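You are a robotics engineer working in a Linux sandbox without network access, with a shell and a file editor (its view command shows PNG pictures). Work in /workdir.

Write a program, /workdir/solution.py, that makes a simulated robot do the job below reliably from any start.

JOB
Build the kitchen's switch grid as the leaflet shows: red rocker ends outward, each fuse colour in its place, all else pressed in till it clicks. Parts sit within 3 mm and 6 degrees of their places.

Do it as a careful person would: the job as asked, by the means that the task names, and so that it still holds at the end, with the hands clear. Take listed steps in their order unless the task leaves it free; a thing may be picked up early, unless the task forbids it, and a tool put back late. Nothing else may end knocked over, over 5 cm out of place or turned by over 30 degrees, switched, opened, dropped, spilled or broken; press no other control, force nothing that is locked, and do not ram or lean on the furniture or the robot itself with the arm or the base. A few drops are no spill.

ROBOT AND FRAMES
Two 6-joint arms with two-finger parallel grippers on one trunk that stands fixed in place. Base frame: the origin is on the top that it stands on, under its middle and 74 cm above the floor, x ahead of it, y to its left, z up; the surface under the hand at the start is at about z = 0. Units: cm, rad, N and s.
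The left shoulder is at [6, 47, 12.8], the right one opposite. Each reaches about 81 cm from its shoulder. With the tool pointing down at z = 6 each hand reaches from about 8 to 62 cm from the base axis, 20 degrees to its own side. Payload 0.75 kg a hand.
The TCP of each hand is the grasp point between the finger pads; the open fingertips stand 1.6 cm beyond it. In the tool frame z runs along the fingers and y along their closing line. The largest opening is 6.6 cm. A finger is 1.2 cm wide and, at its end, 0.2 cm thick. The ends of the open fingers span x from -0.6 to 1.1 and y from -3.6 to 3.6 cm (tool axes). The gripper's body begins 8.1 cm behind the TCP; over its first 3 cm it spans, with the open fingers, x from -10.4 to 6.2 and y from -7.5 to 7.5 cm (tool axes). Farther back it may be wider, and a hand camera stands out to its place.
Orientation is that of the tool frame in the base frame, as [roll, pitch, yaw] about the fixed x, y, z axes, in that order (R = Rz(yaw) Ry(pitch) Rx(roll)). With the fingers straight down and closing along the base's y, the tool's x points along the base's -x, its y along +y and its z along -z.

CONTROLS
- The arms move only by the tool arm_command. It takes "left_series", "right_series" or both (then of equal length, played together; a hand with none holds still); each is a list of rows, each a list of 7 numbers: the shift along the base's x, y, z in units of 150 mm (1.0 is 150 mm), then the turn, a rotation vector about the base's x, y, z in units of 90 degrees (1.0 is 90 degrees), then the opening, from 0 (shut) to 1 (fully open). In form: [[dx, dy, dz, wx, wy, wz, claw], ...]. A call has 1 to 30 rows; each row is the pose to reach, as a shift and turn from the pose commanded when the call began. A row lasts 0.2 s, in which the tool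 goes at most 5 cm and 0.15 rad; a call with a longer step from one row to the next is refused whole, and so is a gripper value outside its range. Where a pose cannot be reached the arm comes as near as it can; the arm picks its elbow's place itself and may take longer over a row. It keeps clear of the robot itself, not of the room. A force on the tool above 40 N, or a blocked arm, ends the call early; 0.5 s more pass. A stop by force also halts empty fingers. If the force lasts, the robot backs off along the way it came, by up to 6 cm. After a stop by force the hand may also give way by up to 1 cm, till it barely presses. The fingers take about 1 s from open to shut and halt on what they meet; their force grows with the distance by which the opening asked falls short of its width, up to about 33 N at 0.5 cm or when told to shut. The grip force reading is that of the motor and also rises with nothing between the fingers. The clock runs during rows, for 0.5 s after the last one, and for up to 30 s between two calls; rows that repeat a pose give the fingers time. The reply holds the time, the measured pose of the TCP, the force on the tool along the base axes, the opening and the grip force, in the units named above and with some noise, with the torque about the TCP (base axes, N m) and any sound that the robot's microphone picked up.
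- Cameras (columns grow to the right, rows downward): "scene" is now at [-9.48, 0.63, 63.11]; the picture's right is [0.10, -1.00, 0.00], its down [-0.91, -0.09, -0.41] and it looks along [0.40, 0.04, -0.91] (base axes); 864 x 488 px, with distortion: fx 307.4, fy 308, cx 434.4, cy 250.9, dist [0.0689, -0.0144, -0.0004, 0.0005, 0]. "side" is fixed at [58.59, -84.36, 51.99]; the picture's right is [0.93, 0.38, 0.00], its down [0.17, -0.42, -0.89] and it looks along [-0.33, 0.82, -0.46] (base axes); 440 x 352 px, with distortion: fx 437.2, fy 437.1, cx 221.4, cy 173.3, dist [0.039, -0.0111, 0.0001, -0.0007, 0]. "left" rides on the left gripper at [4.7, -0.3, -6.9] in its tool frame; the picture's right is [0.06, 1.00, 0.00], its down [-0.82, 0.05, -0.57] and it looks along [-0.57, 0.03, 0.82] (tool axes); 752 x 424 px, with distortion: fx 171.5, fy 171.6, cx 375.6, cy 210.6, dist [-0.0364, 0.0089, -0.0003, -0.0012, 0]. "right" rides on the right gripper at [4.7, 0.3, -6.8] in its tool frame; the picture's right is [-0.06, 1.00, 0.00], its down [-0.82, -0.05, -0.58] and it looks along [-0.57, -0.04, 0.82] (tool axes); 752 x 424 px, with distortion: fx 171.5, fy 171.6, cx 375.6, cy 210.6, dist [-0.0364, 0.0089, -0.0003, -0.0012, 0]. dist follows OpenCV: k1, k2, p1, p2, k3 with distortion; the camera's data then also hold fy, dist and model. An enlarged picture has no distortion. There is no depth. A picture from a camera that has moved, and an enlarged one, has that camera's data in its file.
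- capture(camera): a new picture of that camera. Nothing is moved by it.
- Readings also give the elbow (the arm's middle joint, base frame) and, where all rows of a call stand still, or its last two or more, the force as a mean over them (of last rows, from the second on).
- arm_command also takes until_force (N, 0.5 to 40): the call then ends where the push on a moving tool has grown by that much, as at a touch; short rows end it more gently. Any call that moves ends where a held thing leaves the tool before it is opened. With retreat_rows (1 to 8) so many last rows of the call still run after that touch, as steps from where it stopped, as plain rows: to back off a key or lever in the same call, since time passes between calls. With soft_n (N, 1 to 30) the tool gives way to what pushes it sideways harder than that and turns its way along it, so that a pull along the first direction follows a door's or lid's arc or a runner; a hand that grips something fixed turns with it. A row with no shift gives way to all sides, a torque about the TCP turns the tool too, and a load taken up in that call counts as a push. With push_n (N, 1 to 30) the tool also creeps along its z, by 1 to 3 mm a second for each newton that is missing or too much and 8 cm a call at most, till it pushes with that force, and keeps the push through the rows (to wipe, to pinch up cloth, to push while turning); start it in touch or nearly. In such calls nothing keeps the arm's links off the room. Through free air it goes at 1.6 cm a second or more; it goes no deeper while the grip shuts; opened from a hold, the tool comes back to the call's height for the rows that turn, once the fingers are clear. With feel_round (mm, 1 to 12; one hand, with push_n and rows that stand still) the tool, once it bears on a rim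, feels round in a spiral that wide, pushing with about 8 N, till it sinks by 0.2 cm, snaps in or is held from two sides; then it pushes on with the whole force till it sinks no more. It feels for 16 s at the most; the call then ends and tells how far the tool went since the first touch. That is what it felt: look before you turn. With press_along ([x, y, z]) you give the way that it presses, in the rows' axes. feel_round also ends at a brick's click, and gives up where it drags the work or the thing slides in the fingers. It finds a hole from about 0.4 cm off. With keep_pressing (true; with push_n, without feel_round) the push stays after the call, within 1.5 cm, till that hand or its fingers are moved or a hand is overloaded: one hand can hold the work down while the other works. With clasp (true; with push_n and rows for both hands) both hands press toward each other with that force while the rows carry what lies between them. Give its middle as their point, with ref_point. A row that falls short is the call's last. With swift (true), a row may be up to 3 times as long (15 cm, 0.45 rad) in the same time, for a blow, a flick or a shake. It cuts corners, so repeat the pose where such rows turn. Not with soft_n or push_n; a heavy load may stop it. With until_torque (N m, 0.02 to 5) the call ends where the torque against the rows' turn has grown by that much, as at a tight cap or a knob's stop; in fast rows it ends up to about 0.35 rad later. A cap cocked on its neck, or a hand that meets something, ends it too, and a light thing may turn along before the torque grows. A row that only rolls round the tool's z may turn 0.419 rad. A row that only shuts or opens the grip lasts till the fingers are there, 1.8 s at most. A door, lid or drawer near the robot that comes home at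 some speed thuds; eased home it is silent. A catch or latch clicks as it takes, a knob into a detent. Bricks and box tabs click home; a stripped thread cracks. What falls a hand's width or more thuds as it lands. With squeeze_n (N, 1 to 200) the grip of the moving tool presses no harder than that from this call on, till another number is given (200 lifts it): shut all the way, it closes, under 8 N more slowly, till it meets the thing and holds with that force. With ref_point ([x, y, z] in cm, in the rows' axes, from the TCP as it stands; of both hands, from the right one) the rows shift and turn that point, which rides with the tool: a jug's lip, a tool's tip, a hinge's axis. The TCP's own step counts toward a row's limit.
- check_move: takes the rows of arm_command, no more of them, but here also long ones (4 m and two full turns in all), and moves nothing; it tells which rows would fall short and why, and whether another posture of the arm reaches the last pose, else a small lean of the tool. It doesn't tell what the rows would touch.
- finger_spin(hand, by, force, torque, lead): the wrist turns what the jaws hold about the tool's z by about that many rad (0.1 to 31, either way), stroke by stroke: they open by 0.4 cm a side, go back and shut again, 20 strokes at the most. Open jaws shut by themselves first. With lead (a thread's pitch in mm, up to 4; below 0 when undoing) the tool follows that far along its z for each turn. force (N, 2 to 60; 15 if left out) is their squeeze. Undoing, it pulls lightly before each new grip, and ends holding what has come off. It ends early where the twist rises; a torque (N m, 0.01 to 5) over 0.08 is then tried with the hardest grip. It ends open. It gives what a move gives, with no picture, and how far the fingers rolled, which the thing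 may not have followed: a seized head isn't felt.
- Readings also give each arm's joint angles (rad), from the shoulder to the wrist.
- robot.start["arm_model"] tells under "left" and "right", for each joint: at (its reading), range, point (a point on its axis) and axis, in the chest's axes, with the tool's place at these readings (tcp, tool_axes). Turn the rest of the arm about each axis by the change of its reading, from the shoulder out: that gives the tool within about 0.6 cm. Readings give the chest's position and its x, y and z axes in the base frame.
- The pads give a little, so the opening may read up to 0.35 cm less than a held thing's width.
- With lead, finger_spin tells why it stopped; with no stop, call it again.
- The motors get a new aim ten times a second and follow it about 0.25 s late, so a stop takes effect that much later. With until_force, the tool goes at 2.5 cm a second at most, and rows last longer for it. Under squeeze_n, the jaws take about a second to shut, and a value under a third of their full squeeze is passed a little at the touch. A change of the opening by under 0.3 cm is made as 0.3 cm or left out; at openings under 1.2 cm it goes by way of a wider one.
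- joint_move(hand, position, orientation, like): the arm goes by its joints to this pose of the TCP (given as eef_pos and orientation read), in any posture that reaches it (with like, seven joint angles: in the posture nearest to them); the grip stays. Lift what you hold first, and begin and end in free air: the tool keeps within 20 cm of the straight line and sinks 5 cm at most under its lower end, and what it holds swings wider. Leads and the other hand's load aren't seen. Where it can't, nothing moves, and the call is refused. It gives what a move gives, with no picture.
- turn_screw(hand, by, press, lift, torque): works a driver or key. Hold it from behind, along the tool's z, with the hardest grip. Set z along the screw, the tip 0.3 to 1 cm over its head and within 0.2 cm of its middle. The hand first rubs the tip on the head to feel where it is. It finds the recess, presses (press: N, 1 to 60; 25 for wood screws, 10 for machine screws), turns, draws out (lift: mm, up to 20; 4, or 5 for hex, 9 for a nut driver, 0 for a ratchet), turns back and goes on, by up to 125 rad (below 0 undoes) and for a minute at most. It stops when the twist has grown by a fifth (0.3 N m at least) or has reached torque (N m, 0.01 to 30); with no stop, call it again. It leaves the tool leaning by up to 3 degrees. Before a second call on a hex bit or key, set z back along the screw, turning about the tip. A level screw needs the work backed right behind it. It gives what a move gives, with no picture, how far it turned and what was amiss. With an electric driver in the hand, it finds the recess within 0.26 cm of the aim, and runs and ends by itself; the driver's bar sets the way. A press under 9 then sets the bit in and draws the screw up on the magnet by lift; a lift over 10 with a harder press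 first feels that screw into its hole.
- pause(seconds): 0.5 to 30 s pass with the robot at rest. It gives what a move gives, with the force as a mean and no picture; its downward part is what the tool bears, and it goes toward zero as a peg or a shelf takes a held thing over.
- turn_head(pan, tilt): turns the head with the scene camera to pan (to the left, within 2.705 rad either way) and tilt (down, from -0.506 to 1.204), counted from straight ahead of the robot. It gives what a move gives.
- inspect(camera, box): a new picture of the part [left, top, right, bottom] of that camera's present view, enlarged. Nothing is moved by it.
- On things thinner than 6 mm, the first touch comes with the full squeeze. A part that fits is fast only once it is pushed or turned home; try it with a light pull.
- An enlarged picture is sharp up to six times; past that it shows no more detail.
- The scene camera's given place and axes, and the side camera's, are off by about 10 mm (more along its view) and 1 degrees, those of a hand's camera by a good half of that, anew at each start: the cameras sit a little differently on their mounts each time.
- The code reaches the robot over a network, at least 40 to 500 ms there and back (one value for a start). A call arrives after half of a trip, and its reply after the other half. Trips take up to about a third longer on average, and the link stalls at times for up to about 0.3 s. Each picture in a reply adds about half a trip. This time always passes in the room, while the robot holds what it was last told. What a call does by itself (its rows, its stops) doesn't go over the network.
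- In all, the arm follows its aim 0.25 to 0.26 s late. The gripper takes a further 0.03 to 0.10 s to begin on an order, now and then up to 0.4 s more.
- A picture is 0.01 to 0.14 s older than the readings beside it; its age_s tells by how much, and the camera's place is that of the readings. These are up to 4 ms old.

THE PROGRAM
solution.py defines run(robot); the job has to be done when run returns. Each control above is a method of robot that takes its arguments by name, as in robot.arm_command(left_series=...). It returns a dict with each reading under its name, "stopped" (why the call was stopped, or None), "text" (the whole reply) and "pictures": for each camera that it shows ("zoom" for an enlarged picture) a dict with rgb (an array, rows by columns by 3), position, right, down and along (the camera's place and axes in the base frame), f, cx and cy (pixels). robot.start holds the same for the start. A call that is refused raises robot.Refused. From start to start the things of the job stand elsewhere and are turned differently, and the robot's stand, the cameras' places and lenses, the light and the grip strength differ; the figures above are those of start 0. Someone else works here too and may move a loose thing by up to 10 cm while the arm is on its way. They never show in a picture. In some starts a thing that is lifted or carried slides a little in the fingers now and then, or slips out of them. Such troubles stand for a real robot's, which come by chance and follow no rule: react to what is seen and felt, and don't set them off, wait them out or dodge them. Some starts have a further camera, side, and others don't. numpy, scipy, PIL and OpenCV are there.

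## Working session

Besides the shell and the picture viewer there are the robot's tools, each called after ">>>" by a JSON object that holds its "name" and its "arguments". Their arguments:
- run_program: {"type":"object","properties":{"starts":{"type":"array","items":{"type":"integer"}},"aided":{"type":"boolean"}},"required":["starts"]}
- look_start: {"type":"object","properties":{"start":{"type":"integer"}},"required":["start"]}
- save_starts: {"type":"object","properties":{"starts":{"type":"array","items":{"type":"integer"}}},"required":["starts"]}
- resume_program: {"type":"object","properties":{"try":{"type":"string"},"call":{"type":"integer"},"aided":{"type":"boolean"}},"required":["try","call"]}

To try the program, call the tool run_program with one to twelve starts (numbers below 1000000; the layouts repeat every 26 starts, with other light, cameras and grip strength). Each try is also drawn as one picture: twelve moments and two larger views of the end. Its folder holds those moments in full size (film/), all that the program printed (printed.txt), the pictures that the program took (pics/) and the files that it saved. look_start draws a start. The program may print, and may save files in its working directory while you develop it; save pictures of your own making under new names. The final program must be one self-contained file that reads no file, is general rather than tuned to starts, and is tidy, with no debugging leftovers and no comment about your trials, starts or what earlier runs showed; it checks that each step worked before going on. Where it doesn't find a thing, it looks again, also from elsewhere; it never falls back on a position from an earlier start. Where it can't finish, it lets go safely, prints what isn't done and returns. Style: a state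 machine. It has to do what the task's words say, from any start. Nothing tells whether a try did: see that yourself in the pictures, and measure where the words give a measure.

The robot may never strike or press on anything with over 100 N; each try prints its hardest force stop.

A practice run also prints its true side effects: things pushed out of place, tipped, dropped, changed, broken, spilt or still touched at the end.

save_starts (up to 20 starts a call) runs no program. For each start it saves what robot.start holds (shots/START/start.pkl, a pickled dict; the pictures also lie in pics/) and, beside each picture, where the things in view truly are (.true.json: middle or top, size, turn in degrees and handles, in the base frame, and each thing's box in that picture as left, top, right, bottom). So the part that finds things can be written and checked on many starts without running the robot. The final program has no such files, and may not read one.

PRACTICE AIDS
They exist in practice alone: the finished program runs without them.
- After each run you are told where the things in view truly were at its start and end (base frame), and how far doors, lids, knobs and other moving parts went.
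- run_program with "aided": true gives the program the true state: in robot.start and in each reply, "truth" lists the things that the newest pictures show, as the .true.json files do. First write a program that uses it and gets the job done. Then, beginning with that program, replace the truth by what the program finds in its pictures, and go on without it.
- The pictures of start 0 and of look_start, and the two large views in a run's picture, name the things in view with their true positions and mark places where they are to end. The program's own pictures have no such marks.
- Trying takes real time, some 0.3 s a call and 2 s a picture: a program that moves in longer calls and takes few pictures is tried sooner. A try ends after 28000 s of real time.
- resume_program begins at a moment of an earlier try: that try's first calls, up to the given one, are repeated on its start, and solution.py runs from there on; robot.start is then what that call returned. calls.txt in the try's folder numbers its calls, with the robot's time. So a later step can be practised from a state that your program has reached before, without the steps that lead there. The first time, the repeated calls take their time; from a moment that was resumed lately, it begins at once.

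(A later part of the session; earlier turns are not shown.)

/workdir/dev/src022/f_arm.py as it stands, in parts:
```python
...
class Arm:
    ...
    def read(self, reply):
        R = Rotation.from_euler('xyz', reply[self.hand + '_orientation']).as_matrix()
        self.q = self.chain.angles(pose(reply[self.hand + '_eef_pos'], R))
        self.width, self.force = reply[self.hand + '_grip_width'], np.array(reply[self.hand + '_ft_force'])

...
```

```bash
cd /workdir && cat src/f_arm.py
```

```text
# ---------------------------------------------------------------- one arm with its camera

SHORT = 'out of reach'


class Trouble(Exception):
    """A step did not work out."""


def camera_pose(picture):
    axes = np.array([picture['right'], picture['down'], picture['along']]).T
    return pose(picture['position'], Rotation.from_matrix(axes).as_matrix())


def enlarge(robot, camera, whole, direction, f):
    """An enlarged picture of about this focal length, centred on a direction in the camera's axes."""
    size = np.array(whole['rgb'].shape[1::-1])
    half = size / 2 * min(whole['f'] / f, 1)
    middle = np.clip(whole['f'] * direction[:2] / max(direction[2], 0.1) + (whole['cx'], whole['cy']), half, size - half)
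    return robot.inspect(camera=camera, box=[int(v) for v in (*(middle - half), *(middle + half))])['pictures']['zoom']


class Calibration:
    """A Kalman filter from joint readings to the true pose of the finger tips.

    It holds the joints' offsets, their yield under the hand's weight, their play, and nudges of base and tip."""

    TIP = pose((0.35, 0, 1.6))
    SPREAD = np.array([[0.02, 0.015, 0.015, 0.04, 0.04, 0.04], [1e-4, 0.006, 0.006, 0.012, 0.012, 1e-4],
                       [0.002, 0.002, 0.002, 0.004, 0.004, 0.004], [1.5, 1.5, 0.2, 0.003, 0.003, 0.003],
                       [0.25, 0.1, 0.15, 0.012, 0.012, 0.012]])
    NOISE = np.array([0.02, 0.02, 0.02, 0.0015, 0.0015, 0.0015])

    def __init__(self, chain):
        self.chain = chain
        self.values = np.zeros((5, 6))
        self.covariance = np.diag(self.SPREAD.ravel() ** 2)

    def offsets(self, q):
        return self.values[0] + self.values[1] * self.chain.levers(q) + self.values[2]

    def tip(self, q):
        return nudged(np.eye(4), self.values[3]) @ self.chain.tool(q + self.offsets(q)) @ nudged(self.TIP, self.values[4])

    def rough_angles(self, tips):
        tools = inv(nudged(np.eye(4), self.values[3])) @ tips @ inv(nudged(self.TIP, self.values[4]))
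        return self.chain.angles(tools) - self.values[0]

    def angles(self, tip):
        q = self.rough_angles(tip)
        return q + self.values[0] - self.offsets(q)

    def travelled(self, angle):
        """What was learnt about the play fades as the joints turn."""
        kept = np.ones((5, 6))
        kept[2] = np.exp(-0.05 - angle / 0.6)
        self.values *= kept
        kept = kept.ravel()
        self.covariance = self.covariance * np.outer(kept, kept) + np.diag((1 - kept ** 2) * self.SPREAD.ravel() ** 2)
        self.covariance[[18, 19], [18, 19]] += angle * 0.015 ** 2

    def slopes(self, q, point):
        tip = self.tip(q)
        J = self.chain.jacobian(q + self.offsets(q), point - self.values[3, :3])
        base, hand = (np.block([[R, np.cross(R.T, point - origin).T], [np.zeros((3, 3)), R]])
                      for R, origin in ((np.eye(3), self.values[3, :3]), (tip[:3, :3], tip[:3, 3])))
        return np.hstack([J, J * self.chain.levers(q), J, base, hand])

    def doubt(self, q, point):
        H = self.slopes(q, point)
        return H @ self.covariance @ H.T

    def learn(self, q, mount, seen, information):
        """Takes in where a picture shows the camera to be."""
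        information = information - information @ np.linalg.solve(information + np.diag(self.NOISE ** -2), information)
        start = self.values.copy()
        for _ in range(2):
            H = self.slopes(q, seen[:3, 3])
            gain = self.covariance @ H.T @ np.linalg.solve(information @ H @ self.covariance @ H.T + np.eye(6), information)
            miss = offset(seen, self.tip(q) @ mount) + H @ (self.values - start).ravel()
            self.values = start + (gain @ miss).reshape(5, 6)
        self.covariance = self.covariance - gain @ H @ self.covariance
        self.covariance = (self.covariance + self.covariance.T) / 2


class Arm:
    """Moves the finger tips to poses in the world, allowing for the sag, friction and softness of the joints."""

    SAG = np.array([0, -0.007, -0.002, 0, -0.002, 0])
    SAG_BY_LEVER = np.array([0, 0.007, 0.0045, 0.016, 0.026, 0])
    FRICTION = np.array([0.005, 0.0088, 0.0078, 0.0026, 0.002, 0.0045])
    STIFFNESS = np.array([6500, 18500, 19000, 5000, 4500, 900])    # N cm per rad
    FULL_OPENING = 6.68
    FAST, CALM, SLOW = (8.0, 0.28), (3.0, 0.09), (0.8, 0.04)       # cm and rad a row

    def __init__(self, robot, hand):
        self.robot, self.hand, self.side = robot, hand, 1 if hand == 'left' else -1
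        self.chain = Chain(robot.start['arm_model'][hand], np.array(robot.start['chest position']))
        self.calibration = Calibration(self.chain)
        self.read(robot.start)
        self.whole = robot.start['pictures'][hand]
        self.lens = inv(self.chain.tool(self.q)) @ camera_pose(self.whole)
        self.mount = inv(Calibration.TIP) @ self.lens
        self.cast = colour_cast(self.whole['rgb'])
        self.claw, self.held, self.clicked = 1.0, None, False
        self.forget_aim()

    @property
    def tip(self):
        return self.calibration.tip(self.q)

    def read(self, reply):
        R = Rotation.from_euler('xyz', reply[self.hand + '_orientation']).as_matrix()
        self.q = self.chain.angles(pose(reply[self.hand + '_eef_pos'], R))
        self.width, self.force = reply[self.hand + '_grip_width'], np.array(reply[self.hand + '_ft_force'])

    def sag(self, q):
        return self.SAG + self.SAG_BY_LEVER * self.chain.levers(q)

    def yielding(self, q, force):
        return self.chain.jacobian(q, apply(self.chain.tool(q), Calibration.TIP[:3, 3]))[:3].T @ force / self.STIFFNESS

    def forget_aim(self):
        """The commanded pose is not reported, so it is estimated: here anew, and after each free move better."""
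        self.aim = self.q + self.sag(self.q) + self.yielding(self.q, -self.force)
        self.aim_variance = np.full(6, 0.02 ** 2)

    def observe_aim(self, before):
        step = self.q - before
        lag = self.aim - self.q - self.sag(self.q)
        moved = np.abs(step) > 0.004
        miss = lag - np.where(moved, self.FRICTION * np.sign(step), np.clip(lag, -1.2 * self.FRICTION, 1.2 * self.FRICTION))
        self.aim_variance += (0.002 * min(np.abs(step).max(), 1.5)) ** 2 + 1e-7
        gain = np.where(moved | (miss != 0), self.aim_variance / (self.aim_variance + 0.003 ** 2), 0)
        self.aim = self.aim - gain * miss
        self.aim_variance *= 1 - gain

    def can_reach(self, tips, margin=0.0):
        """Which tip poses keep the joints off their limits, the elbow bent, the wrist out of line and the arm off the mast."""
        q = self.calibration.rough_angles(tips)
        inside = (q > self.chain.limits[:, 0] + 0.08 + margin) & (q < self.chain.limits[:, 1] - 0.08 - margin)
        wrist = backed(tips, self.chain.hand + 1.6)[..., :2, 3] - self.chain.shoulder[:2]
        mast = MAST.middle[:2] - self.chain.shoulder[:2]
        nearest = wrist * np.clip(wrist @ mast / (wrist * wrist).sum(-1), 0, 1)[..., None]
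        clear = np.linalg.norm(nearest - mast, axis=-1) > 12 + 20 * margin
        bent = (q[..., 2] > 0.25 + 2 * margin) & (q[..., 4] > 0.35 + margin)
        return inside.all(-1) & bent & (np.abs(q[..., 5]) < 2.9 - margin) & clear

    def stretch(self, a, b, pace):
        """Tool poses, one a row, from one set of joint angles to another; on a short way the tool keeps to a straight line."""
        start, end = self.chain.tool(a), self.chain.tool(b)
        distance, angle = gap(start, end)
        for count in itertools.count(max(1, int(distance / pace[0]), int(np.abs(b - a).max() / 0.3))):
            shares = np.arange(count + 1) / count
            shares = shares * shares * (3 - 2 * shares) if pace == self.FAST else shares
            if distance < 22 and angle < (0.1 if pace == self.FAST else 0.5):
                way = [nudged(start, share * offset(end, start)) for share in shares]
            else:
                way = [self.chain.tool(a + share * (b - a)) for share in shares]
            if (np.array([gap(u, v) for u, v in zip(way, way[1:])]) < 1.45 * np.array(pace)).all():
                return way[1:]

    def move(self, *steps, pace=CALM, force=None, touching=False, hold=0):
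        """Goes through steps, each a pose of the tips or an opening in cm; force is the push meant at the poses."""
        rows, aim, q, before = [], self.aim, self.q, self.q
        for step in steps:
            if np.ndim(step):
                goal = self.calibration.angles(step)
                target = goal + self.sag(goal) + self.FRICTION * np.tanh((goal - q) / 0.003)
                target += 0 if force is None else self.yielding(goal, force)
                target = np.where((np.abs(goal - q) < 0.0015) & (np.abs(target - aim) < self.FRICTION), aim, target)
                rows += [(T, self.claw) for T in self.stretch(aim, target, pace)]
                aim, q = target, goal
            else:
                self.claw = min(step / self.FULL_OPENING, 1.0)
                rows.append((self.chain.tool(aim), self.claw))
        rows += rows[-1:] * (hold + (pace == self.FAST))
        try:
            self.play(rows, pace == self.FAST)
        finally:
            self.calibration.travelled(np.abs(self.q - before).max())
        if force is None and not touching:
            self.observe_aim(before)

    def correct(self, goal):
        """Goes to a pose again after friction has left the tips off it."""
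        self.aim_variance += 0.004 ** 2
        self.move(goal)

    def settle(self, goal, tolerance):
        self.move(goal)
        for _ in range(2):
            if gap(self.tip, goal)[0] > tolerance:
                self.correct(goal)

    def command(self, series, **options):
        """Plays rows, listens for a part that clicks in or pops out, and tells what hindered the move, if anything."""
        reply = self.robot.arm_command(**{self.hand + '_series': series}, **options)
        self.read(reply)
        sounds = str(reply.get('heard'))
        self.clicked = (self.clicked or 'snap' in sounds or 'click' in sounds) and 'pop' not in sounds
        if options.get('feel_round') or any(word in reply['text'] for word in ('heard', 'short', 'stopped')): print('   TEXT', ' | '.join(l for l in reply['text'].split('\n') if not l.startswith(('left', 'right', 'chest', 'head', 'time')))[:300])  # dev
        return reply['stopped'] or (SHORT if SHORT in reply['text'] else None)

    def play(self, rows, swift):
        while rows:
            start = self.chain.tool(self.aim)
            steps = [offset(T, start) for T, _ in rows[:30]]
            count = next((k for k, step in enumerate(steps) if np.linalg.norm(step[3:]) > 3.05), len(steps))
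            count = next((k for k in range(1, count) if np.linalg.norm(steps[k][3:] - steps[k - 1][3:]) > 1), count)
            hindrance = self.command([[*(step[:3] / 15).tolist(), *(step[3:] / (np.pi / 2)).tolist(), float(claw)]
                                    for step, (_, claw) in zip(steps[:count], rows)], swift=swift)
            self.aim, rows = self.chain.angles(rows[count - 1][0]), rows[count:]
            if hindrance and (hindrance != SHORT or gap(self.chain.tool(self.q), self.chain.tool(self.aim))[0] > 2.0):
                self.forget_aim()
                raise Trouble(f'the {self.hand} arm was hindered: {hindrance}')
            if hindrance:
                self.aim_variance += 0.02 ** 2

    def feel_round(self, reach_mm, push):
        """Rubs what is held round on a rim till it sinks in."""
        self.command([[0, 0, 0, 0, 0, 0, float(self.claw)]] * 2, feel_round=reach_mm, push_n=push, press_along=[0, 0, -1])
        self.forget_aim()

    def look(self, point=(0, 0, 3), zoom=2.0):
        """A view from the hand's camera, centred on a point in the tip frame."""
        picture = enlarge(self.robot, self.hand, self.whole, apply(inv(self.mount), point), zoom * self.whole['f'])
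        self.q = self.chain.angles(camera_pose(picture) @ inv(self.lens))
        if self.cast is None:
            self.cast = colour_cast(picture['rgb'])
        view = View(picture, self.tip @ self.mount, np.ones(3) if self.cast is None else self.cast)
        view.q = self.q
        return view

    def in_view(self):
        """The fingers and what they hold, as (shape, pose) pairs in the camera's frame."""
        placed = [(fingers_shape(round(self.width, 2)), np.eye(4)), *([self.held] if self.held else [])]
        return [(shape, inv(self.mount) @ T) for shape, T in placed]

    def find_fingers(self, views):
        """Measures how the camera sits on the hand, from the outline of the open fingers near their ends."""
        shape, spread = Shape(fingers_shape(round(self.width, 2)).solids, 0.06), (3, 3, 3, 0.01, 0.01, 0.012)
        shape.edges = [column[shape.edges[0][:, 2] > -3.6] for column in shape.edges]
        shifts = itertools.product(np.linspace(-1.6, 1.6, 4), np.linspace(-1.8, 1.8, 5), np.linspace(-2, 2, 5))
        starts, found = [pose(shift) for shift in shifts], []
        for view in views:
            view.T = self.mount
        for view in views:
            rough = (Fit([view], [(shape, T)], T, (), (20, 12, 6, 3), spread, 200) for T in starts)
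            T = max(rough, key=lambda fit: fit.support).T
            found.append([Fit([other], [(shape, T)], T, (), (3, 2, 2), spread) for other in views])
            if np.mean([fit.support for fit in found[-1]]) > 0.55:
                break
        fits = max(found, key=lambda fits: sum(fit.support for fit in fits))
        step = np.median([offset(fit.T, np.eye(4)) for fit in fits], axis=0)
        print('fingers', self.hand, step.round(3), [round(float(np.mean([f.support for f in fs])), 2) for fs in found], np.ptp([f.T[:3, 3] for f in fits], axis=0).round(2))  # dev
        if np.mean([fit.support for fit in fits]) < 0.35:
            raise Trouble(f'the {self.hand} camera does not show its fingers')
        self.mount = inv(nudged(np.eye(4), step)) @ self.mount
```

```bash
cd /workdir && python dev/tr.py 022_start106 385 425 | cut -c1-240; grep -n -A3 -B12 -i "hindered" runs/022_start106/printed.txt | cut -c1-220
```

```text
385  inspect  | carrier [29.3, -1.2, 6.8] y-117 t0
386 insert r n2 [30.78, 0.86, 12.26] slant 9 F[2, 4, 8] w1.88 g33    | carrier [30.8, 1.2, 9.3] y-118 t3
387  r n1 [30.76, 0.83, 12.55] slant 9 F[-4, -7, -2] w1.88 g33    | carrier [30.8, 1.1, 9.6] y-118 t3
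388  r n2 [30.61, 1.0, 11.26] slant 9 F[0, 2, 2] w1.88 g33    | carrier [30.6, 1.2, 8.3] y-117 t3
389 push_home r n4 [30.62, 1.03, 9.73] slant 10 F[1, 3, 17] w1.88 g33    | carrier [30.7, 1.3, 6.8] y-117 t2
390  r n4 [30.61, 0.74, 12.17] slant 9 F[0, 0, -3] w4.28 g0    | carrier [30.6, 1.3, 6.8] y-118 t0
391 check_seat inspect
392 choose/approach r n8 [14.94, -26.87, 4.4] slant 6 F[-1, 1, 3] w3.18 g0  
393  inspect
394 grasp r n2 [14.93, -26.93, 3.61] slant 6 F[2, 0, 1] w3.18 g0  
395  r n1 [14.72, -26.9, 1.95] slant 6 F[1, 0, 1] w3.18 g0  
396  r n2 [14.69, -26.92, 1.91] slant 6 F[1, 0, 6] w1.89 g33    | carrier [15.7, -26.5, 0.6] y27 t86
397 set_down r n4 [12.93, -24.26, 4.37] slant 6 F[0, 0, 1] w1.89 g33    | carrier [13.9, -23.7, 3.1] y28 t86
398  inspect
399  r n1 [12.97, -24.18, 2.27] slant 7 F[0, 0, 1] w1.89 g33    | carrier [14.0, -23.7, 1.0] y25 t85
400  r n1 [13.03, -24.2, 1.9] slant 7 F[-2, -2, 16] w1.89 g33    | carrier [14.0, -23.8, 0.6] y28 t86
401  r n4 [13.11, -24.26, 4.94] slant 7 F[-1, -1, -3] w4.29 g0    | carrier [14.0, -23.7, 0.6] y26 t86
402 choose/approach r n11 [11.34, -25.92, 7.09] slant 27 F[-1, 3, 1] w3.19 g0  
403  r n4 [11.13, -25.8, 3.83] slant 29 F[0, 0, 2] w3.19 g0  
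404  inspect
405 grasp r n2 [11.52, -25.52, 2.91] slant 29 F[0, -4, 1] w3.19 g0  
406  r n1 [12.34, -25.01, 1.61] slant 29 F[-7, -6, 16] w3.23 g1  
407  r n2 [12.54, -25.36, 1.6] slant 29 F[0, -1, 3] w2.29 g0  stopped in row 1 (right hand): the force on the tool passed its limit   | carrier [14.3, -24.1, 0.6] y25 t86
408 recover r n2 [12.51, -25.52, 5.13] slant 29 F[0, 0, -3] w3.10 g0  
409  r n10 [25.58, -40.89, 20.99] slant 7 F[-1, 1, -2] w3.10 g0  
410  r n5 [24.57, -44.86, 25.57] slant 1 F[0, 1, -3] w3.10 g0  
411  inspect
412  inspect
413  inspect
414  inspect
415  inspect
416  inspect
417  inspect
418  inspect
419 choose/approach/look_closer r n5 [14.72, -23.72, 7.07] slant 1 F[0, 0, 3] w6.50 g0  
420  inspect
421  r n10 [14.98, -24.12, 7.42] slant 12 F[1, 4, -1] w6.50 g0  
422  inspect
423 approach r n6 [11.74, -25.67, 4.13] slant 22 F[1, 2, 2] w3.20 g0  
424  inspect
425 grasp r n2 [11.97, -25.59, 3.32] slant 21 F[0, 1, 3] w3.20 g0  
624-    orient right  blur 5 tries 2 sup 0.34 n 307 [ 0.2  0.3 -0.1 -2.8  0.5  1. ]
625-    hold sup 0.44 (0.44) n 228 [-0.   0.2 -1.   0.1 -1.  -0.4]
626-    down [-1.8 -1.6  0.5 -0.6  0.4  0.3] [-2.2 -1.8 16.5]
627-[402 558s cpu88] choose
628-[402 558s cpu88] approach
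629-  PLAN right red fuse [ 13.6 -23.8   0.6] tilt 86 w2.0 slant -30 -> 56 spot [ 13.  -22.    2.6] cost 2.8
630-    orient right  blur 7 tries 2 sup 0.37 n 90 [ 1.3 -0.7 -0.5 -4.5 -3.2  1.3]
631-    variants [('red fuse', 8.7)]
632-    examine 1 red fuse q1.42 sup0.46 spill0.07 tilt 86 True rise -0.00 [ 1.   0.   0.1  0.  -0.   0.1]
633-[405 563s cpu89] grasp
634-    landed [-1.1  0.8 -1.3  0.2  0.1  0.4] [-7.1 -6.1 15.8]
635-   TEXT stops so far: 1, the hardest at 46 N | stopped in row 1 (right hand): the force on the tool passed its limit at 46 N (the readings are from after the stop); the commanded pose is now the measured one
636:grasp: the right arm was hindered: stopped in row 1 (right hand): the force on the tool passed its limit at 46 N (the readings are from after the stop); the commanded pose is now the measured one
637-TROUBLE Trouble
638-[408 567s cpu89] recover
639-  follow housing [ 0.02 -0.01  0.    0.   -0.    0.  ] 0.55 239
```

```bash
cd /workdir && cat src/g_world.py
```

```text
# ---------------------------------------------------------------- what is known about the table

STEEP = 0.64    # the sine of the least angle from which a part's pose is seen well


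class Relief:
    """The height of everything over the table, on a fine grid."""

    STEP, CORNER, SIZE = 0.125, np.array([-20.0, -80.0]), (800, 1280)

    def __init__(self, placed, under=0):
        self.heights = np.zeros(self.SIZE, np.float32)
        solids = [apply(T, solid.corners) for shape, T in placed for solid in shape.solids]
        for corners in sorted(solids, key=lambda c: c[:, 2].max()):
            cells = ((corners[:, :2] - self.CORNER) / self.STEP * 16).astype(np.int32)[:, ::-1].copy()
            cv2.fillConvexPoly(self.heights, cv2.convexHull(cells), float(corners[:, 2].max()), shift=4)
        self.heights = np.maximum(self.heights, under)
        self.grown = {0: self.heights}

    def at(self, points, margin=0):
        """The greatest height within a margin of the points, or for a negative margin the least."""
        if margin not in self.grown:
            width = 2 * int(round(abs(margin) / self.STEP)) + 1
            kernel = cv2.getStructuringElement(cv2.MORPH_ELLIPSE if width < 16 else cv2.MORPH_RECT, (width, width))
            self.grown[margin] = (cv2.dilate if margin > 0 else cv2.erode)(self.heights, kernel)
        cells = np.clip(((points[..., :2] - self.CORNER) / self.STEP + 0.5).astype(int), 0, np.array(self.SIZE) - 1)
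        return self.grown[margin][cells[..., 0], cells[..., 1]]


def resting_grommet(views, point, others, relief):
    """A grommet's outline hardly shows its lean, so each way in which it could rest there is tried."""
    flat = relief.at(point, 1.6) == relief.at(point, -1.6)
    leans = np.radians((48, 62, 90) if flat else (20, 42, 62, 80, 100, 130, 160))
    stances = [np.eye(3), rot(EX * np.pi), *(rot(EZ * k * np.pi / 7) @ rot(EY * angle) for angle in leans for k in range(14))]
    sightings = []
    for k, R in enumerate(stances):
        T = rested(Thing('grommet', pose(point - R @ SHAPES['grommet'].middle, R)), views[0].T[:3, 3], relief)
        give = 0.003 if k < 2 else 0.04 if flat else 0.1
        sightings.append(Sighting(views, 'grommet', T, others, 0.5, (0.6, 0.6, 0.01 if flat else 0.08, give, give, 0.15)))
    return max(sightings, key=lambda s: s.cover.gain + 0.03 * s.fit.support * s.fit.count + 0.15 * (lean(s.T) < 0.05))


def alike(thing, T):
    """Of the poses in which a thing looks the same, the one that is turned most like T."""
    if thing.kind == 'grommet' and 0.15 < lean(thing.T) < 3.0:
        T = pose(R=np.array([np.cross(side := unit(np.cross(EZ, thing.T[:3, 2])), thing.T[:3, 2]), side, thing.T[:3, 2]]).T)
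    ways = {'switch': 1, 'grommet': 180}.get(thing.kind, 2)
    return max((thing.T @ turn(EZ, 2 * np.pi * k / ways) for k in range(ways)), key=lambda U: (U[:3, :3] * T[:3, :3]).sum())


class World:
    """The things on the table, in the frame of the levelled scene camera."""

    # Height, middle of the search, and the turns that look different from afar.
    LARGE = {'housing': (0, (30, 0), (0, 90)), 'switch board': (0, (32, 27), (-106, -73)),
             'fuse board': (0, (32, -25), (-106, -73)), 'frame': (2.9, (36, 27), (0, 90)), 'plate': (2.7, (36, -25), (0, 90))}
    TILES = list(itertools.product((17.0, 41.0), (-34.0, 0.0, 34.0)))

    def __init__(self, robot, arms):
        self.robot, self.whole = robot, robot.start['pictures']['scene']
        self.cast = colour_cast(self.whole['rgb'])
        self.large, self.loose, self.steps = {}, [], leaflet()
        self.camera = self.barred = self.backdrop = None
        self.stands, self.misses, self.fumbles = [], [], []
        self.robot_parts = [(ARM_BASE, pose((*arm.chain.shoulder[:2], 0))) for arm in arms] + [(MAST, np.eye(4))]

    @property
    def housing(self):
        return self.large['housing']

    def seats(self, filled):
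        return [seat for step in self.steps for seat in step if seat.filled == filled]

    def open_seats(self):
        """The empty seats of the first step that is not finished."""
        return next(filter(None, ([seat for seat in step if not seat.filled] for step in self.steps)), [])

    def seated(self):
        return [Thing(seat.kind, self.housing.T @ seat.poses[0]) for seat in self.seats(True)]

    def landmarks(self):
        return [*self.large.values(), *self.seated()]

    def scenery(self):
        """The landmarks as they look from above."""
        framed = any(seat.kind == 'frame' for seat in self.seats(True))
        return self.landmarks() + [(GLOOM, self.housing.T)] * framed

    def remove(self, thing):
        self.loose = [other for other in self.loose if other is not thing]
        self.large = {kind: other for kind, other in self.large.items() if other is not thing}

    def add(self, thing):
        if thing.kind in self.LARGE:
            self.large[thing.kind] = thing
        else:
            self.loose.append(thing)

    def fill(self, seat):
        seat.filled = True
        self.loose, self.misses = [part for part in self.loose if self.wanted(kin_of(part.kind))], []

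    def wanted(self, kinds):
        return sum(seat.kind in kinds for seat in self.seats(False))

    def possible(self, kind):
        """What a part may be that was taken for this kind, which comes last."""
        return [other for other in kin_of(kind) if other != kind and self.wanted([other])] + [kind]

    def parts_of(self, kinds):
        return [part for part in [*self.loose, *self.large.values()] if part.kind in kinds]

    def candidates(self):
        """The parts that may go in next; if there is none, one that may have been taken for another kind."""
        kinds = [seat.kind for seat in self.open_seats()]
        if not self.parts_of(kinds):
            for part in [part for part in self.parts_of(kin_of(kinds[0])) if not part.sure][-1:]:
                part.kind = kinds[0]
        return sorted(self.parts_of(kinds), key=lambda part: lean(part.T))

    def complete(self):
        """Tells whether all parts of the kin that is due are known."""
        kinds = kin_of(self.open_seats()[0].kind)
        return len(self.parts_of(kinds)) >= self.wanted(kinds) and bool(self.candidates())

    def on_housing(self, part):
        return np.abs(apply(inv(self.housing.T), part.middle)[:2]).max() < 7.5

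    def seat_of(self, part):
        """The empty seat in which a part sits the right way, home or not, if there is one."""
        return next((seat for seat in self.open_seats() if seat.kind == part.kind and seat.takes(self.housing.T, part.T)), None)

    def doubts(self, part):
        """Tells whether a part's pose has to be settled by two views."""
        return part.failures > 0 or self.on_housing(part) or (part.kind == 'grommet' and 0.15 < lean(part.T) < 3.0)

    def shunned(self, tips):
        """For each tip pose a cost for being like one in which a move or a grip has failed."""
        cost = np.zeros(len(tips))
        for T in self.fumbles:
            near = np.linalg.norm(tips[:, :3, 3] - T[:3, 3], axis=1) < 3.5
            cost += near * np.maximum((tips[:, :3, :3] * T[:3, :3]).sum((1, 2)) - 2.85, 0) * 20
        return cost

    def relief(self, without=None):
        things = [thing for thing in [*self.landmarks(), *self.loose] if thing is not without]
        return Relief(things + self.stands + self.robot_parts, self.backdrop)

    def scene_view(self, point=None, f=1150):
        direction = EZ if point is None else apply(inv(self.camera), point)
        picture = enlarge(self.robot, 'scene', self.whole, direction, f)
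        if self.camera is None:
            self.camera = camera_pose(picture)
        return View(picture, self.camera, self.cast)

    def find_large(self, view, kind, others=()):
        """The best fit of a large thing near its usual place, turned the way that its key or windows show."""
        height, middle, turns = self.LARGE[kind]
        shape, yaws, fits = SHAPES[kind], np.radians(np.arange(*turns, 4)), []
        for guess in find_level_thing(view, [(shape, np.eye(4))], height, yaws, np.array(middle), 17)[:2]:
            for quarter in range(1 if 'board' in kind else 4):
                T = guess @ turn(EZ, quarter * np.pi / 2)
                spread = (2, 2, 0.3 if self.large else 2, 0.02, 0.02, 0.1)
                fit = Fit([view], [(shape, T)], T, others, (12, 8, 5, 3, 2, 2), spread, 600)
                cover = Cover([view], Thing(kind, fit.T), others, 110)
                fits.append((fit.support + 0.3 * (cover.share(GOLD) + cover.share(HOLE)), fit))
        return max(fits, key=lambda entry: entry[0])[1]

    def level_camera(self, sightings):
        """Corrects the scene camera so that the large things, given as (thing, fit) pairs, lie level at their heights."""
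        pivot = pose((30, 0, 0))
        information, pull = np.diag([1e6, 1e6, 0.3, 3e3, 3e3, 1e6]), np.zeros(6)
        for thing, fit in sightings:
            flat = level(*fit.T[:2, 3], self.LARGE[thing.kind][0], heading(fit.T))
            covariance = np.linalg.inv(fit.information + np.eye(6) * 1e-3)[2:5, 2:5]
            weight = np.linalg.inv(covariance + np.diag([0.04, 0.003, 0.003]) ** 2)
            H = np.block([[np.eye(3), np.cross(np.eye(3), fit.T[:3, 3] - pivot[:3, 3]).T], [np.zeros((3, 3)), np.eye(3)]])[2:5]
            information, pull = information + H.T @ weight @ H, pull + H.T @ weight @ offset(flat, fit.T)[2:5]
        correction = nudged(pivot, np.linalg.solve(information, pull)) @ inv(pivot)
        self.camera = correction @ self.camera
        for thing, fit in sightings:
            thing.T = correction @ fit.T

    def lay_flat(self, view, thing):
        T = level(*thing.T[:2, 3], self.LARGE[thing.kind][0], heading(thing.T))
        others = [other for other in self.landmarks() if other is not thing]
        thing.T = Fit([view], [(thing.shape, T)], T, others, (6, 4, 2, 2), (1, 1, 0.002, 1e-4, 1e-4, 0.1)).T

    def map_table(self):
        """Finds the boards, housing, frame and plate, and levels the scene camera by them."""
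        self.camera, self.large = None, {}
        view = self.scene_view(f=640)
        for kind in self.LARGE:
            view.T = self.camera
            fit = self.find_large(view, kind, self.landmarks())
            if fit.support < 0.15:
                raise Trouble(f'the {kind} is not to be seen')
            self.large[kind] = Thing(kind, fit.T)
            if kind == 'housing':
                self.level_camera([(self.housing, fit)])
        groups = [('switch board', 'frame'), ('housing',), ('fuse board', 'plate')]
        views = [self.scene_view(self.large[group[0]].middle + (2, 0, 0), 1250) for group in groups]
        pairs = [(view, self.large[kind]) for view, group in zip(views, groups) for kind in group]
        for reaches in ((10, 6, 3, 2), (3, 2)):
            sightings = []
            for view, thing in pairs:
                view.T = self.camera
                others = [other for other in self.landmarks() if other is not thing]
                sightings.append((thing, Fit([view], [thing], thing.T, others, reaches, (1, 1, 1, 0.02, 0.02, 0.05))))
            self.level_camera(sightings)
        for view, thing in pairs:
            view.T = self.camera
            self.lay_flat(view, thing)
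            print(thing.kind, thing.T[:3, 3].round(2), np.degrees(heading(thing.T)).round(1))  # dev
        self.stands = [(STAND, raised(self.large[kind].T, -self.LARGE[kind][0])) for kind in ('frame', 'plate')]

    def follow(self, thing):
        """Finds a large thing again, with all that is in it, near where it was; only the housing is sure to be level."""
        is_housing = thing is self.housing
        own = [(part.shape, inv(thing.T) @ part.T) for part in [thing, *(self.seated() if is_housing else [])]]
        others = [other for other in (self.large.values() if is_housing else self.landmarks()) if other is not thing]
        spread = (2, 2, 0.002, 1e-4, 1e-4, 0.1) if is_housing else (2, 2, 1, 0.15, 0.15, 0.1)
        view = self.scene_view(thing.middle, 1000)

        def fitted(T):
            return Fit([view], [(shape, T @ U) for shape, U in own], T, others, (14, 9, 5, 3, 2, 2), spread, 600)

        def worth(fit):
            seat = self.seat_of(Thing(thing.kind, fit.T))
            return fit.support * min(fit.count / (80 if is_housing else 380), 1) + 0.05 * (seat is not None)

        def rating(fit):
            cover = Cover([view], Thing(thing.kind, fit.T), others, 110)
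            return worth(fit) + 0.2 * (cover.share(GOLD) + cover.share(HOLE))

        fit = fitted(thing.T)
        if worth(fit) < 0.38:
            yaws = heading(thing.T) + np.radians(np.arange(-45, 46, 5))
            guesses = [T for height in ((0,) if is_housing else (2.0, 6.0))
                       for T in find_level_thing(view, own, height, yaws, thing.T[:2, 3], 13)[:3]]
            in_seat = [raised(self.housing.T @ seat.poses[0], 0.2) for seat in self.open_seats() if seat.kind == thing.kind]
            fit = max([fit, *map(fitted, guesses + in_seat)], key=worth)
            if worth(fit) < 0.38 and not is_housing:
                leans = [np.r_[0, 0, 0, angle * rot(EZ * k * np.pi / 4) @ EX] for angle in (0.3, 0.6) for k in range(8)]
                fit = max([fit, *(fitted(nudged(T, step)) for T in guesses[::3] for step in leans)], key=worth)
            fit = max([fit, *(fitted(fit.T @ turn(EZ, k * np.pi / 2)) for k in (1, 2, 3))], key=rating)
        print('  follow', thing.kind, offset(fit.T, thing.T).round(2), round(fit.support, 2), fit.count)  # dev
        dev_picture(view, [(shape, fit.T @ U) for shape, U in own], others, 'follow')  # dev
        distance, angle = gap(fit.T, thing.T)
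        if worth(fit) > 0.25 and (is_housing or distance + 7 * angle > 0.4):
            thing.T = fit.T
        return worth(fit) > 0.25

    def map_surroundings(self):
        """Bars what is not table top, and takes what is barred behind the boards as rising steeply."""
        view = self.scene_view(f=400)
        cells = np.stack(np.meshgrid(*(np.arange(n // 4) for n in Relief.SIZE), [0], indexing='ij'), -1)[:, :, 0]
        points = cells * 4 * Relief.STEP + (*Relief.CORNER, 0)
        pixels = view.pixels(points)
        tones = view.tones(view.colours(pixels))
        table = (cv2.blur(np.maximum(likeness(tones, MAT), likeness(tones, WOOD)), (3, 3)) > 0.4) & view.shows(pixels)
        expected = cv2.remap(view.expected(self.landmarks()), pixels.astype(np.float32), None, cv2.INTER_NEAREST)
        table |= cv2.dilate(expected, None) != MAT
        count, labels = cv2.connectedComponents(table.astype(np.uint8))
        table = labels == 1 + np.bincount(labels.ravel(), minlength=count)[1:].argmax()
        disc = cv2.getStructuringElement(cv2.MORPH_ELLIPSE, (17, 17))
        barred = cv2.morphologyEx((~table).astype(np.uint8), cv2.MORPH_OPEN, disc)
        depth = cv2.distanceTransform(barred, cv2.DIST_L2, 3) * 4 * Relief.STEP
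        behind = barred * (points[..., 0] > 40) * (points[..., 1] > -24) * np.clip(2 * depth, 9, 30)
        self.barred, self.backdrop = (np.kron(grid, np.ones((4, 4))).astype(np.float32) for grid in (barred, behind))

    def parts_in(self, view, kinds, middle, half, thorough=False):
        """Sightings of parts within a rectangle of the table, each set down on what is under it."""
        kinds, others = [kind for kind in kinds if self.wanted([kind]) and kind not in self.LARGE], self.scenery()
        eye, relief, barred = view.T[:3, 3], Relief(others), Relief(self.robot_parts, self.barred)

        def on_table(points):
            return barred.at(points + (points - eye) * points[..., 2:] / (eye[2] - points[..., 2:]), 0.5) == 0

        axes = [np.arange(m - h, m + h, 0.33) for m, h in zip(middle, half)]
        points = np.stack(np.meshgrid(*axes, [0.0]), -1).reshape(-1, 3)
        points[:, 2] = relief.at(points) + 1.3
        sightings = [s for s in find_parts(view, kinds, points[on_table(points)], others, relief, thorough=thorough)
                     if on_table(s.middle) and not any(coincide(s, part) for part in self.seated())]
        grommets = distinct([s for s in sightings if s.kind == 'grommet'])
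        grommets = [resting_grommet([view], s.middle, others, relief) for s in grommets]
        sightings = distinct(grommets + [s for s in sightings if s.kind != 'grommet'])
        for sighting in sightings:
            sighting.T = rested(sighting, eye, relief)
            sighting.T = alike(sighting, sighting.T)
        return sightings

    def adopt(self, sightings):
        """Keeps the loose parts that are sure, and adds the best sightings, old or new, till each kin is complete."""
        kept = [part for part in self.loose if part.sure or not isinstance(part, Sighting)]
        taken = self.misses + [part.middle for part in kept]
        fresh = [s for s in distinct(sightings + [part for part in self.loose if part not in kept])
                 if all(np.linalg.norm(s.middle - point) > 1.3 for point in taken)]
        parts = kept + sorted(fresh, key=lambda s: 2 * s.cover.spill - s.quality - s.fit.support)
        self.loose = [part for kinds in KINS for part in [part for part in parts if part.kind in kinds][:self.wanted(kinds)]]
        for s in self.loose:  # dev
            print('  %-10s' % s.kind, s.middle.round(1), 'tilt %3d' % np.degrees(lean(s.T)), 'q%.2f sup%.2f' % (s.quality, s.fit.support) if s in fresh else 'kept')  # dev

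    def survey(self):
        """Finds anew the loose parts that are still wanted."""
        sightings = [sighting for middle in self.TILES
                     for sighting in self.parts_in(self.scene_view((*middle, 1), 1350), SHAPES, middle, (13, 18))]
        self.loose = [part for part in self.loose if part.sure]
        self.adopt(sightings)

    def examine(self, views, part):
        """Corrects a part's pose, and its kind, from close views; tells whether they show it well."""
        others = [thing for thing in [*self.scenery(), *self.loose] if thing is not part]
        eye, kinds, relief = views[0].T[:3, 3], self.possible(part.kind), Relief(self.landmarks())
        if part.kind in self.LARGE:
            return examine_large(views, part, others)
        if part.looks > (unit(eye - part.middle)[2] > STEEP):
            return glance(views[0], part, others)
        best = identified(views, kinds, sighting_near(views, kinds, part, others, relief), others, part)
        resting = rested(best, eye, relief)
        rise = resting[2, 3] - best.T[2, 3]
        print('    examine', len(views), best.kind, 'q%.2f sup%.2f spill%.2f tilt %d' % (best.quality, best.fit.support, best.cover.spill, np.degrees(lean(best.T))), best.spread is ON_TABLE, 'rise %.2f' % rise, (offset(alike(best, part.T), part.T) * (10, 10, 10, 57, 57, 57)).round(1))  # dev
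        dev_picture(views[-1], [best], others, 'examine')  # dev
        if len(views) == 1:
            good, best.T = best.plausible and -0.4 < rise < 1.2, resting
        else:
            each = [Sighting([view], best.kind, best.T, others, 0.15, (0.07, 0.07, 0.07, 0.02, 0.02, 0.02)) for view in views]
            good = rise < 0.8 and sum(s.quality > 0.4 and s.fit.support > 0.18 for s in each) > 1
            print('    each', [(round(float(s.quality), 2), round(s.fit.support, 2)) for s in each])  # dev
        if good:
            part.kind, part.T, part.sure, part.looks = best.kind, alike(best, part.T), best.sure, len(views)
        return good

    def orient(self, arm, view, things, play=np.zeros((6, 6))):
        """Improves an arm's calibration from some things in its camera's view, which may be off by a common nudge.

        play is that nudge's covariance. Returns the motion to where the things are seen, or None if they are not."""
        told, view.riders = arm.calibration.tip(view.q) @ arm.mount, arm.in_view()
        carry = np.block([[np.eye(3), np.cross(np.eye(3), told[:3, 3] - self.housing.middle).T], [np.zeros((3, 3)), np.eye(3)]])
        play = carry @ play @ carry.T
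        doubt = arm.calibration.doubt(view.q, told[:3, 3]) + np.diag([0.05, 0.05, 0.05, 0.002, 0.002, 0.002]) ** 2
        blur, wide = (view.f * (np.trace(C[3:, 3:]) ** 0.5 + np.trace(C[:3, :3]) ** 0.5 / told[2, 3])
                      for C in (doubt, doubt + play))
        others = [*self.loose, *(thing for thing in self.landmarks() if not any(thing.kind == own.kind for own in things))]
        prior, chance, best = np.linalg.inv(9 * doubt + play), np.random.default_rng(0), None
        most = 2500 if play.any() and arm.held and arm.held.kind in self.LARGE else 500
        for attempt in range(16 if blur > 24 else 6 if play.any() else 3):
            view.T = nudged(told, chance.multivariate_normal(np.zeros(6), doubt + play) * (attempt > 0))
            reach = int(np.clip(wide if attempt else blur, 7, 24))
            fit = Fit([view], things, view.T, others, (reach, reach * 2 // 3, reach // 3 + 2, 3, 2, 2), prior, most)
            if best is None or fit.support > best[0].support:
                best = fit, view.T @ inv(fit.T) @ view.T
            if fit.support > 0.4 or (fit.count < 25 and blur < 24):
                break
        fit, seen = best
        print('    orient', arm.hand, 'housing' if play.any() else '', 'blur %d tries %d sup %.2f n %d' % (blur, attempt, fit.support, fit.count), (offset(seen, told) * (10, 10, 10, 1e3, 1e3, 1e3)).round(1))  # dev
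        view.T = told
        if fit.support < 0.25 or fit.count < (50 if play.any() else 80):
            return None
        arm.calibration.learn(view.q, arm.mount, seen, np.linalg.solve(np.eye(6) + fit.information @ play, fit.information))
        view.T = arm.calibration.tip(view.q) @ arm.mount
        return view.T @ inv(nudged(told, np.linalg.solve(fit.information + prior, fit.information @ offset(seen, told))))


def sighting_near(views, kinds, part, others, relief):
    """The best fit of a part at about its place: as it was known, unless the views show it otherwise."""
    kinds = [kind for kind in kinds if family_of(kind) == family_of(part.kind)]
    points = part.middle + np.c_[square_grid(16, 0.33).reshape(-1, 2), np.zeros(256)]
    found = [s for view in views for s in find_parts(view, kinds, points, others, relief, 1, 4, True)]
    if len(views) > 1:
        guesses = [[shifted(s.T, depth * unit(s.middle - s.eye)) for depth in (-1.2, -0.6, 0, 0.6, 1.2)] for s in found]
        found = [best_sighting(views, kinds, free, [], others, relief) for free in guesses]
    known = best_sighting(views, kinds, [part.T], [], others, relief)
    best = finest([known, *found])
    best = known if known.score > 0.95 * best.score else best
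    if part.kind == 'grommet':
        return finest([resting_grommet(views, best.middle, others, relief), best][:len(views)])
    return best


def examine_large(views, part, others):
    """Fits the frame or the plate, also one window further to each side or turned round, where it would look much the same."""
    def fitted(T):
        return Fit(views, [(part.shape, T)], T, others, (16, 10, 6, 3, 2, 2), (0.5, 0.5, 0.3, 0.03, 0.03, 0.05))

    first = fitted(part.T)
    fits = [first, *(fitted(first.T @ pose(side * (COLUMNS[1] - COLUMNS[0]) * EX)) for side in (-1, 1))]
    fit = max(fits, key=lambda f: f.support + Cover(views, Thing(part.kind, f.T), others, 60).share(part.shape.colours[0]))
    if part.kind == 'plate' and (turned := fitted(fit.T @ HALF_TURN)).support > fit.support + 0.05:
        fit = turned
    print('    turned', part.kind == 'plate' and round(turned.support, 2))  # dev
    print('    examine', len(views), part.kind, 'sup', np.round([f.support for f in fits], 2), (offset(fit.T, part.T) * (10, 10, 10, 57, 57, 57)).round(1))  # dev
    dev_picture(views[-1], [(part.shape, fit.T)], others, 'examine')  # dev
    seen = fit.support > 0.28 - 0.04 * (len(views) - 1)
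    if seen:
        part.T, part.looks = fit.T, max(part.looks, len(views))
    return seen


def glance(view, part, others):
    """Shifts a part that has been measured in better views, only across the line of sight; tells whether it is there."""
    axes = np.kron(np.eye(2), sight_axes(unit(part.middle - view.T[:3, 3])))
    give = axes @ np.diag(np.power((0.15, 0.1, 0.02, 0.01, 0.01, 0.01), -2.0)) @ axes.T
    sighting = Sighting([view], part.kind, part.T, others, 0.3, give)
    print('    glance', part.kind, 'q%.2f sup%.2f' % (sighting.quality, sighting.fit.support), (offset(sighting.T, part.T) * (10, 10, 10, 57, 57, 57)).round(1))  # dev
    dev_picture(view, [sighting], others, 'glance')  # dev
    if sighting.plausible:
        part.T = sighting.T
    return sighting.quality > 0.3


def coincide(sighting, part):
    """Tells whether a sighting is only that of a part which is in its seat."""
    aside = np.linalg.norm(np.cross(part.middle - sighting.middle, unit(part.middle - sighting.eye)))
    return sighting.kind in kin_of(part.kind) and aside < 1.0 and lean(sighting.T) < 0.5


def distinct(sightings):
    """The good sightings, without those that lie where a better one does."""
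    kept = []
    for sighting in sorted(sightings, key=lambda s: -s.score):
        room = [(sighting.shape.radius + other.shape.radius) * 0.4
                - np.linalg.norm(np.cross(sighting.middle - other.middle, unit(other.middle - other.eye))) for other in kept]
        if sighting.plausible and max(room, default=-1) < 0:
            kept.append(sighting)
    return kept
```

```bash
cd /workdir && python - <<'E'
import glob,re,numpy as np
rows=[]
for f in sorted(glob.glob('runs/019_*/printed.txt')+glob.glob('runs/022_*/printed.txt')):
    L=open(f).read().split('\n'); plan=''
    for i,l in enumerate(L):
        if 'PLAN' in l: plan=l
        if l.startswith('    landed') :
            j=i
            while L[j+1].startswith('    again'): j+=1
            v=[np.array(x.split(),float) for x in re.findall(r'\[([^\]]*)\]',L[j])]
            rows.append((v[1][2],np.linalg.norm(v[1]),f.split('/')[1],v[0][:3],plan.strip()[:90],L[j+1].strip()[:80]))
print(len(rows)); fz=np.array([r[0] for r in rows]); print(np.percentile(fz,[5,50,90,95,99]))
for r in sorted(rows,key=lambda r:-r[1])[:14]: print(r[0],round(r[1]),*r[2:])
E
```

```text
682
[-1.3    1.8    2.6    4.3   12.952]
21.5 27 019_start73 [-0.   3.4 -0.1] PLAN right black fuse [ 13.8 -28.6   0.6] tilt 85 w2.0 slant -36 -> 49 spot [ 13.  -22.    width 1.91 of 2.00 [ 0.7  2.2  0.5 -0.2  0.6 -0.4]
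12.5 19 022_start113 [-2.5  0.4 -1.4] PLAN left switch [19.6 19.8  1.9] tilt 84 w4.6 slant -33 -> 56 spot [17.  24.   2.4] cost  width 4.48 of 4.60 [ 0.   0.7  0.8  0.  -0.2 -0.4]
15.8 18 022_start106 [-1.1  0.8 -1.3] PLAN right red fuse [ 13.6 -23.8   0.6] tilt 86 w2.0 slant -30 -> 56 spot [ 13.  -22.    2 TEXT stops so far: 1, the hardest at 46 N | stopped in row 1 (right hand): the f
16.6 18 022_start120 [-0.3 -1.  -1.7] PLAN right brown fuse [ 24.4 -35.4   0.6] tilt 85 w2.0 slant -36 -> 49 spot [11.  14.   2. width 1.90 of 2.00 [ 0.4 -1.7 -1.4  0.   0.1 -0.1]
17.7 18 019_start85 [-0.8  3.2 -9.8] PLAN left switch [35.3 38.2  2. ] tilt 51 w3.4 slant -44 -> 7 seat [35.3  2.8  6.4] cost 2 [139 198s cpu46] choose
17.0 17 019_start77 [  3.2   0.6 -16.5] PLAN left switch [21.2  9.6  2.4] tilt 86 w4.6 slant -23 -> 63 spot [ 15.  -26.    2.4] co [287 413s cpu81] choose
15.8 16 019_start77 [  2.9   0.6 -15.4] PLAN left switch [21.2  9.6  2.4] tilt 86 w4.6 slant -23 -> 63 spot [ 15.  -26.    2.4] co [202 285s cpu56] choose
12.7 15 022_start112 [-0.4 -1.8 -1.8] PLAN left switch [15.7 28.   2. ] tilt 90 w4.6 slant -39 -> 56 spot [21.  28.   3.6] cost  width 4.48 of 4.60 [-0.5 -1.1  0.6  0.  -0.3 -0.3]
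13.6 14 022_start117 [ 0.7 -1.2 -1.4] PLAN left switch [22.6 33.6  2.1] tilt 84 w4.6 slant -31 -> 63 spot [27.  34.   3.6] cost  width 4.50 of 4.60 [ 1.1 -0.9  0.6 -0.2  0.7 -0.1]
12.8 14 022_start109 [-0.6  0.5 -0.9] PLAN right black fuse [ 11.9 -21.    0.6] tilt 86 w2.0 slant -37 -> 49 spot [ 31.  -38.    width 1.91 of 2.00 [-0.4  3.1 -1.  -0.4  0.4  0.2]
11.4 13 019_start85 [-1.6  1.3 -1.6] PLAN right holder [ 28.8 -21.5   2.4] tilt 86 w4.6 slant -30 -> 56 spot [ 11.  -16.    2.4 width 4.50 of 4.60 [-1.8  1.7  1.5 -0.1  0.2 -0.1]
10.7 12 019_start78 [-1.4 -0.8 -2. ] PLAN right black fuse [ 16.5 -28.6   0.6] tilt 86 w2.0 slant -37 -> 49 spot [23.  20.   3. width 1.89 of 2.00 [-1.2  2.6 -1.6  0.1 -0.  -0.6]
0.3 12 019_start77 [-0.1  0.1  1.3] PLAN left grommet [45.1  8.7  1.2] tilt 61 w2.6 slant -5 -> 56 spot [ 13.  -24.    0.6] co width 2.43 of 2.60 [-0.1 -1.   4.8  0.4  0.2 -0.1]
-0.1 11 022_start120 [ 0.3 -0.7 -0.2] PLAN left brown fuse [32.9 -3.3  0.6] tilt 85 w3.6 slant -4 -> -4 spot [15.  16.   0.7] co width 3.42 of 3.60 [ 1.  -1.2  0.2  0.4  0.3  0.1]
```

```bash
cd /workdir && for r in 022_start109 022_start116; do echo == $r; grep -n -B22 -A14 "plate is not to be seen in its seat" runs/$r/printed.txt | cut -c1-170; done
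```

```text
== 022_start109
617-    over [ 3.5 -4.6 -2.4 -0.5 -0.1 -0.6]
618-    orient right housing blur 3 tries 0 sup 0.48 n 294 [ 0.5 -0.   0.1 -0.7  4.1 -1.9]
619-    housing [ 0.   0.1 -0.   0.  -0.1  0.1]
620-    hold sup 0.64 (0.64) n 268 [ 0. -0. -0. -0. -0. -0.]
621-    over [ 0.5 -0.8 -1.4 -0.2  0.2 -0.3]
622-    orient right housing blur 3 tries 5 sup 0.37 n 263 [ 0.9 -0.3  0.2  1.5  2.   0.2]
623-    housing [-0.5  0.2 -0.1 -0.  -0.  -0. ]
624-    hold sup 0.74 (0.74) n 270 [-0.   0.1  0.   0.   0.   0. ]
625-    over [ 0.6 -1.2 -7.6 -0.5  0.3  0. ]
626-    orient right housing blur 3 tries 5 sup 0.33 n 244 [ -0.2   0.1   0.2  -1.    5.3 -13.3]
627-    housing [ 0.5  0.2  0.   0.  -0.2  0.7]
628-    hold sup 0.76 (0.76) n 255 [-0.1  0.   0.  -0.1 -0.1  0. ]
629-    over [-0.2 -2.1 -2.9 -0.2  0.2 -0.8]
630-[404 574s cpu72] lay_plate
631-    peck [ 0.5 -1.  -0.2  0.1  0.  -0.2] [-1.5 -4.2  5.2]
632-    peck [ 2.   1.3  0.2  0.4 -0.3 -0.1] [5.  7.8 8.5]
633-    peck [ 0.9  0.6 -0.3  0.3 -0.2 -0.2] [3.9 5.8 8.1]
634-    peck [-0.   0.8 -0.6  0.5 -0.2 -0.1] [ 2.7  4.1 10.8]
635-[412 591s cpu72] check_seat
636-    orient right  blur 4 tries 0 sup 0.41 n 149 [-0.1  0.2 -0.6 -0.2  2.6 -1.5]
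637-    orient right housing blur 3 tries 5 sup 0.08 n 79 [ 6.7  0.2  0.8 -0.5  3.1 -9.4]
638-    seat sup 0.06 q0.55 [ 0.1 -0.7 10.2 -0.6 -0.3  0.1]
639:check_seat: the plate is not to be seen in its seat
640-TROUBLE Trouble
641-[413 591s cpu73] recover
642-  follow housing [ 1.04 -0.99  0.    0.    0.   -0.07] 0.38 162
643-  follow plate [ 0.96 -0.97  0.11 -0.    0.   -0.07] 0.6 463
644-[423 596s cpu77] choose
645-[423 596s cpu77] look_closer
646-    orient left  blur 4 tries 0 sup 0.43 n 127 [0.8 0.6 0.7 0.6 0.4 1.7]
647-    orient left  blur 4 tries 0 sup 0.50 n 121 [ 0.4  1.1  0.6 -2.2 -0.7  1.1]
648-    turned 0.44
649-    examine 2 plate sup [0.49 0.25 0.26] [ 1.1  0.4 -1.1 -0.2 -0.2  0.2]
650-[428 610s cpu78] press
651-    push 7 [ 0.1  1.4  1.6  0.2 -0.2 -0.2] [ 0.3 -0.2 15.6] 0.0
652-    push 14 [ 0.1  1.3  1.6  0.2 -0.2 -0.2] [-2.   5.8 19.2] 0.0
653-    push 21 [ 0.2  1.4  1.5  0.3 -0.2 -0.2] [-2.1  5.4 29. ] 0.0
== 022_start116
588-    width 3.29 of 3.36 [-1.2 -0.3  1.5 -0.2 -0.3 -0.3]
589-[382 590s cpu76] line_up
590-    orient right housing blur 3 tries 0 sup 0.42 n 137 [ 0.4  0.6  0.1  2.   1.2 -3.4]
591-    housing [-0.4 -0.4 -0.1 -0.1 -0.   0.2]
592-    orient right housing blur 4 tries 0 sup 0.42 n 235 [-0.6 -0.1  0.3  0.   0.4  0.9]
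593-    housing [ 0.6  0.1 -0.   0.  -0.  -0. ]
594-    hold sup 0.74 (0.74) n 317 [-2.2  0.  -0.2  0.2  0.6  0.3]
595-    over [ 1.5 -0.2  1.6 -0.6 -0.4 -0.7]
596-    orient right housing blur 3 tries 5 sup 0.35 n 203 [ 0.5 -0.6  0.3  2.4  2.5  3.3]
597-    housing [ 0.1  0.4 -0.2 -0.1 -0.1 -0.2]
598-    hold sup 0.58 (0.58) n 318 [-0. -0.  0. -0. -0.  0.]
599-    over [-1.  -0.1  1.2  0.3  0.   0.4]
600-    orient right housing blur 3 tries 5 sup 0.29 n 199 [ 0.5 -0.2  0.5 -0.9  1.2 -2.3]
601-    housing [-0.4  0.3 -0.2  0.  -0.   0.1]
602-    hold sup 0.61 (0.61) n 294 [ 0.1  0.  -0.  -0.1 -0.  -0.1]
603-    over [ 0.2 -0.9  0.8  0.1 -0.   0.3]
604-[390 600s cpu80] lay_plate
605-    peck [ 0.3  0.5  1.2  0.7 -0.3 -0.1] [-0.4 -1.1  9.9]
606-[392 611s cpu81] check_seat
607-    orient right  blur 3 tries 0 sup 0.87 n 122 [-0.1  0.2 -0.3  0.3 -0.2 -0.1]
608-    orient right housing blur 2 tries 5 sup 0.14 n 81 [-1.6 -0.3  0.3 -0.   0.9 -1.5]
609-    seat sup 0.19 q0.88 [ 0.6 -0.1 -1.2 -0.7 -0.1 -0.7]
610:check_seat: the plate is not to be seen in its seat
611-TROUBLE Trouble
612-[393 611s cpu81] recover
613-  follow housing [ 0.17 -0.74  0.    0.    0.    0.01] 0.4 131
614-  follow plate [ 0.2  -0.68  0.02 -0.    0.    0.02] 0.52 406
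615-[403 616s cpu83] choose
616-[403 616s cpu83] look_closer
617-    orient right  blur 4 tries 0 sup 0.45 n 114 [-0.  -0.2  0.2  0.4  0.9 -0.7]
618-    orient right  blur 4 tries 0 sup 0.42 n 106 [ 0.4 -0.3  0.5  1.4  1.3 -1.3]
619-    turned 0.5
620-    examine 2 plate sup [0.55 0.3  0.31] [-0.1 -0.3 -0.6  0.4 -0.3 -0. ]
621-[407 628s cpu84] press
622-    push 7 [-0.5 -0.5  2.   0.2 -0.1  0. ] [ 1.1  1.4 17.5] 0.0
623-    push 14 [-0.5 -0.4  1.9  0.3 -0.1 -0. ] [-2.7 -5.6 19.3] 0.0
624-   TEXT heard: snap
```

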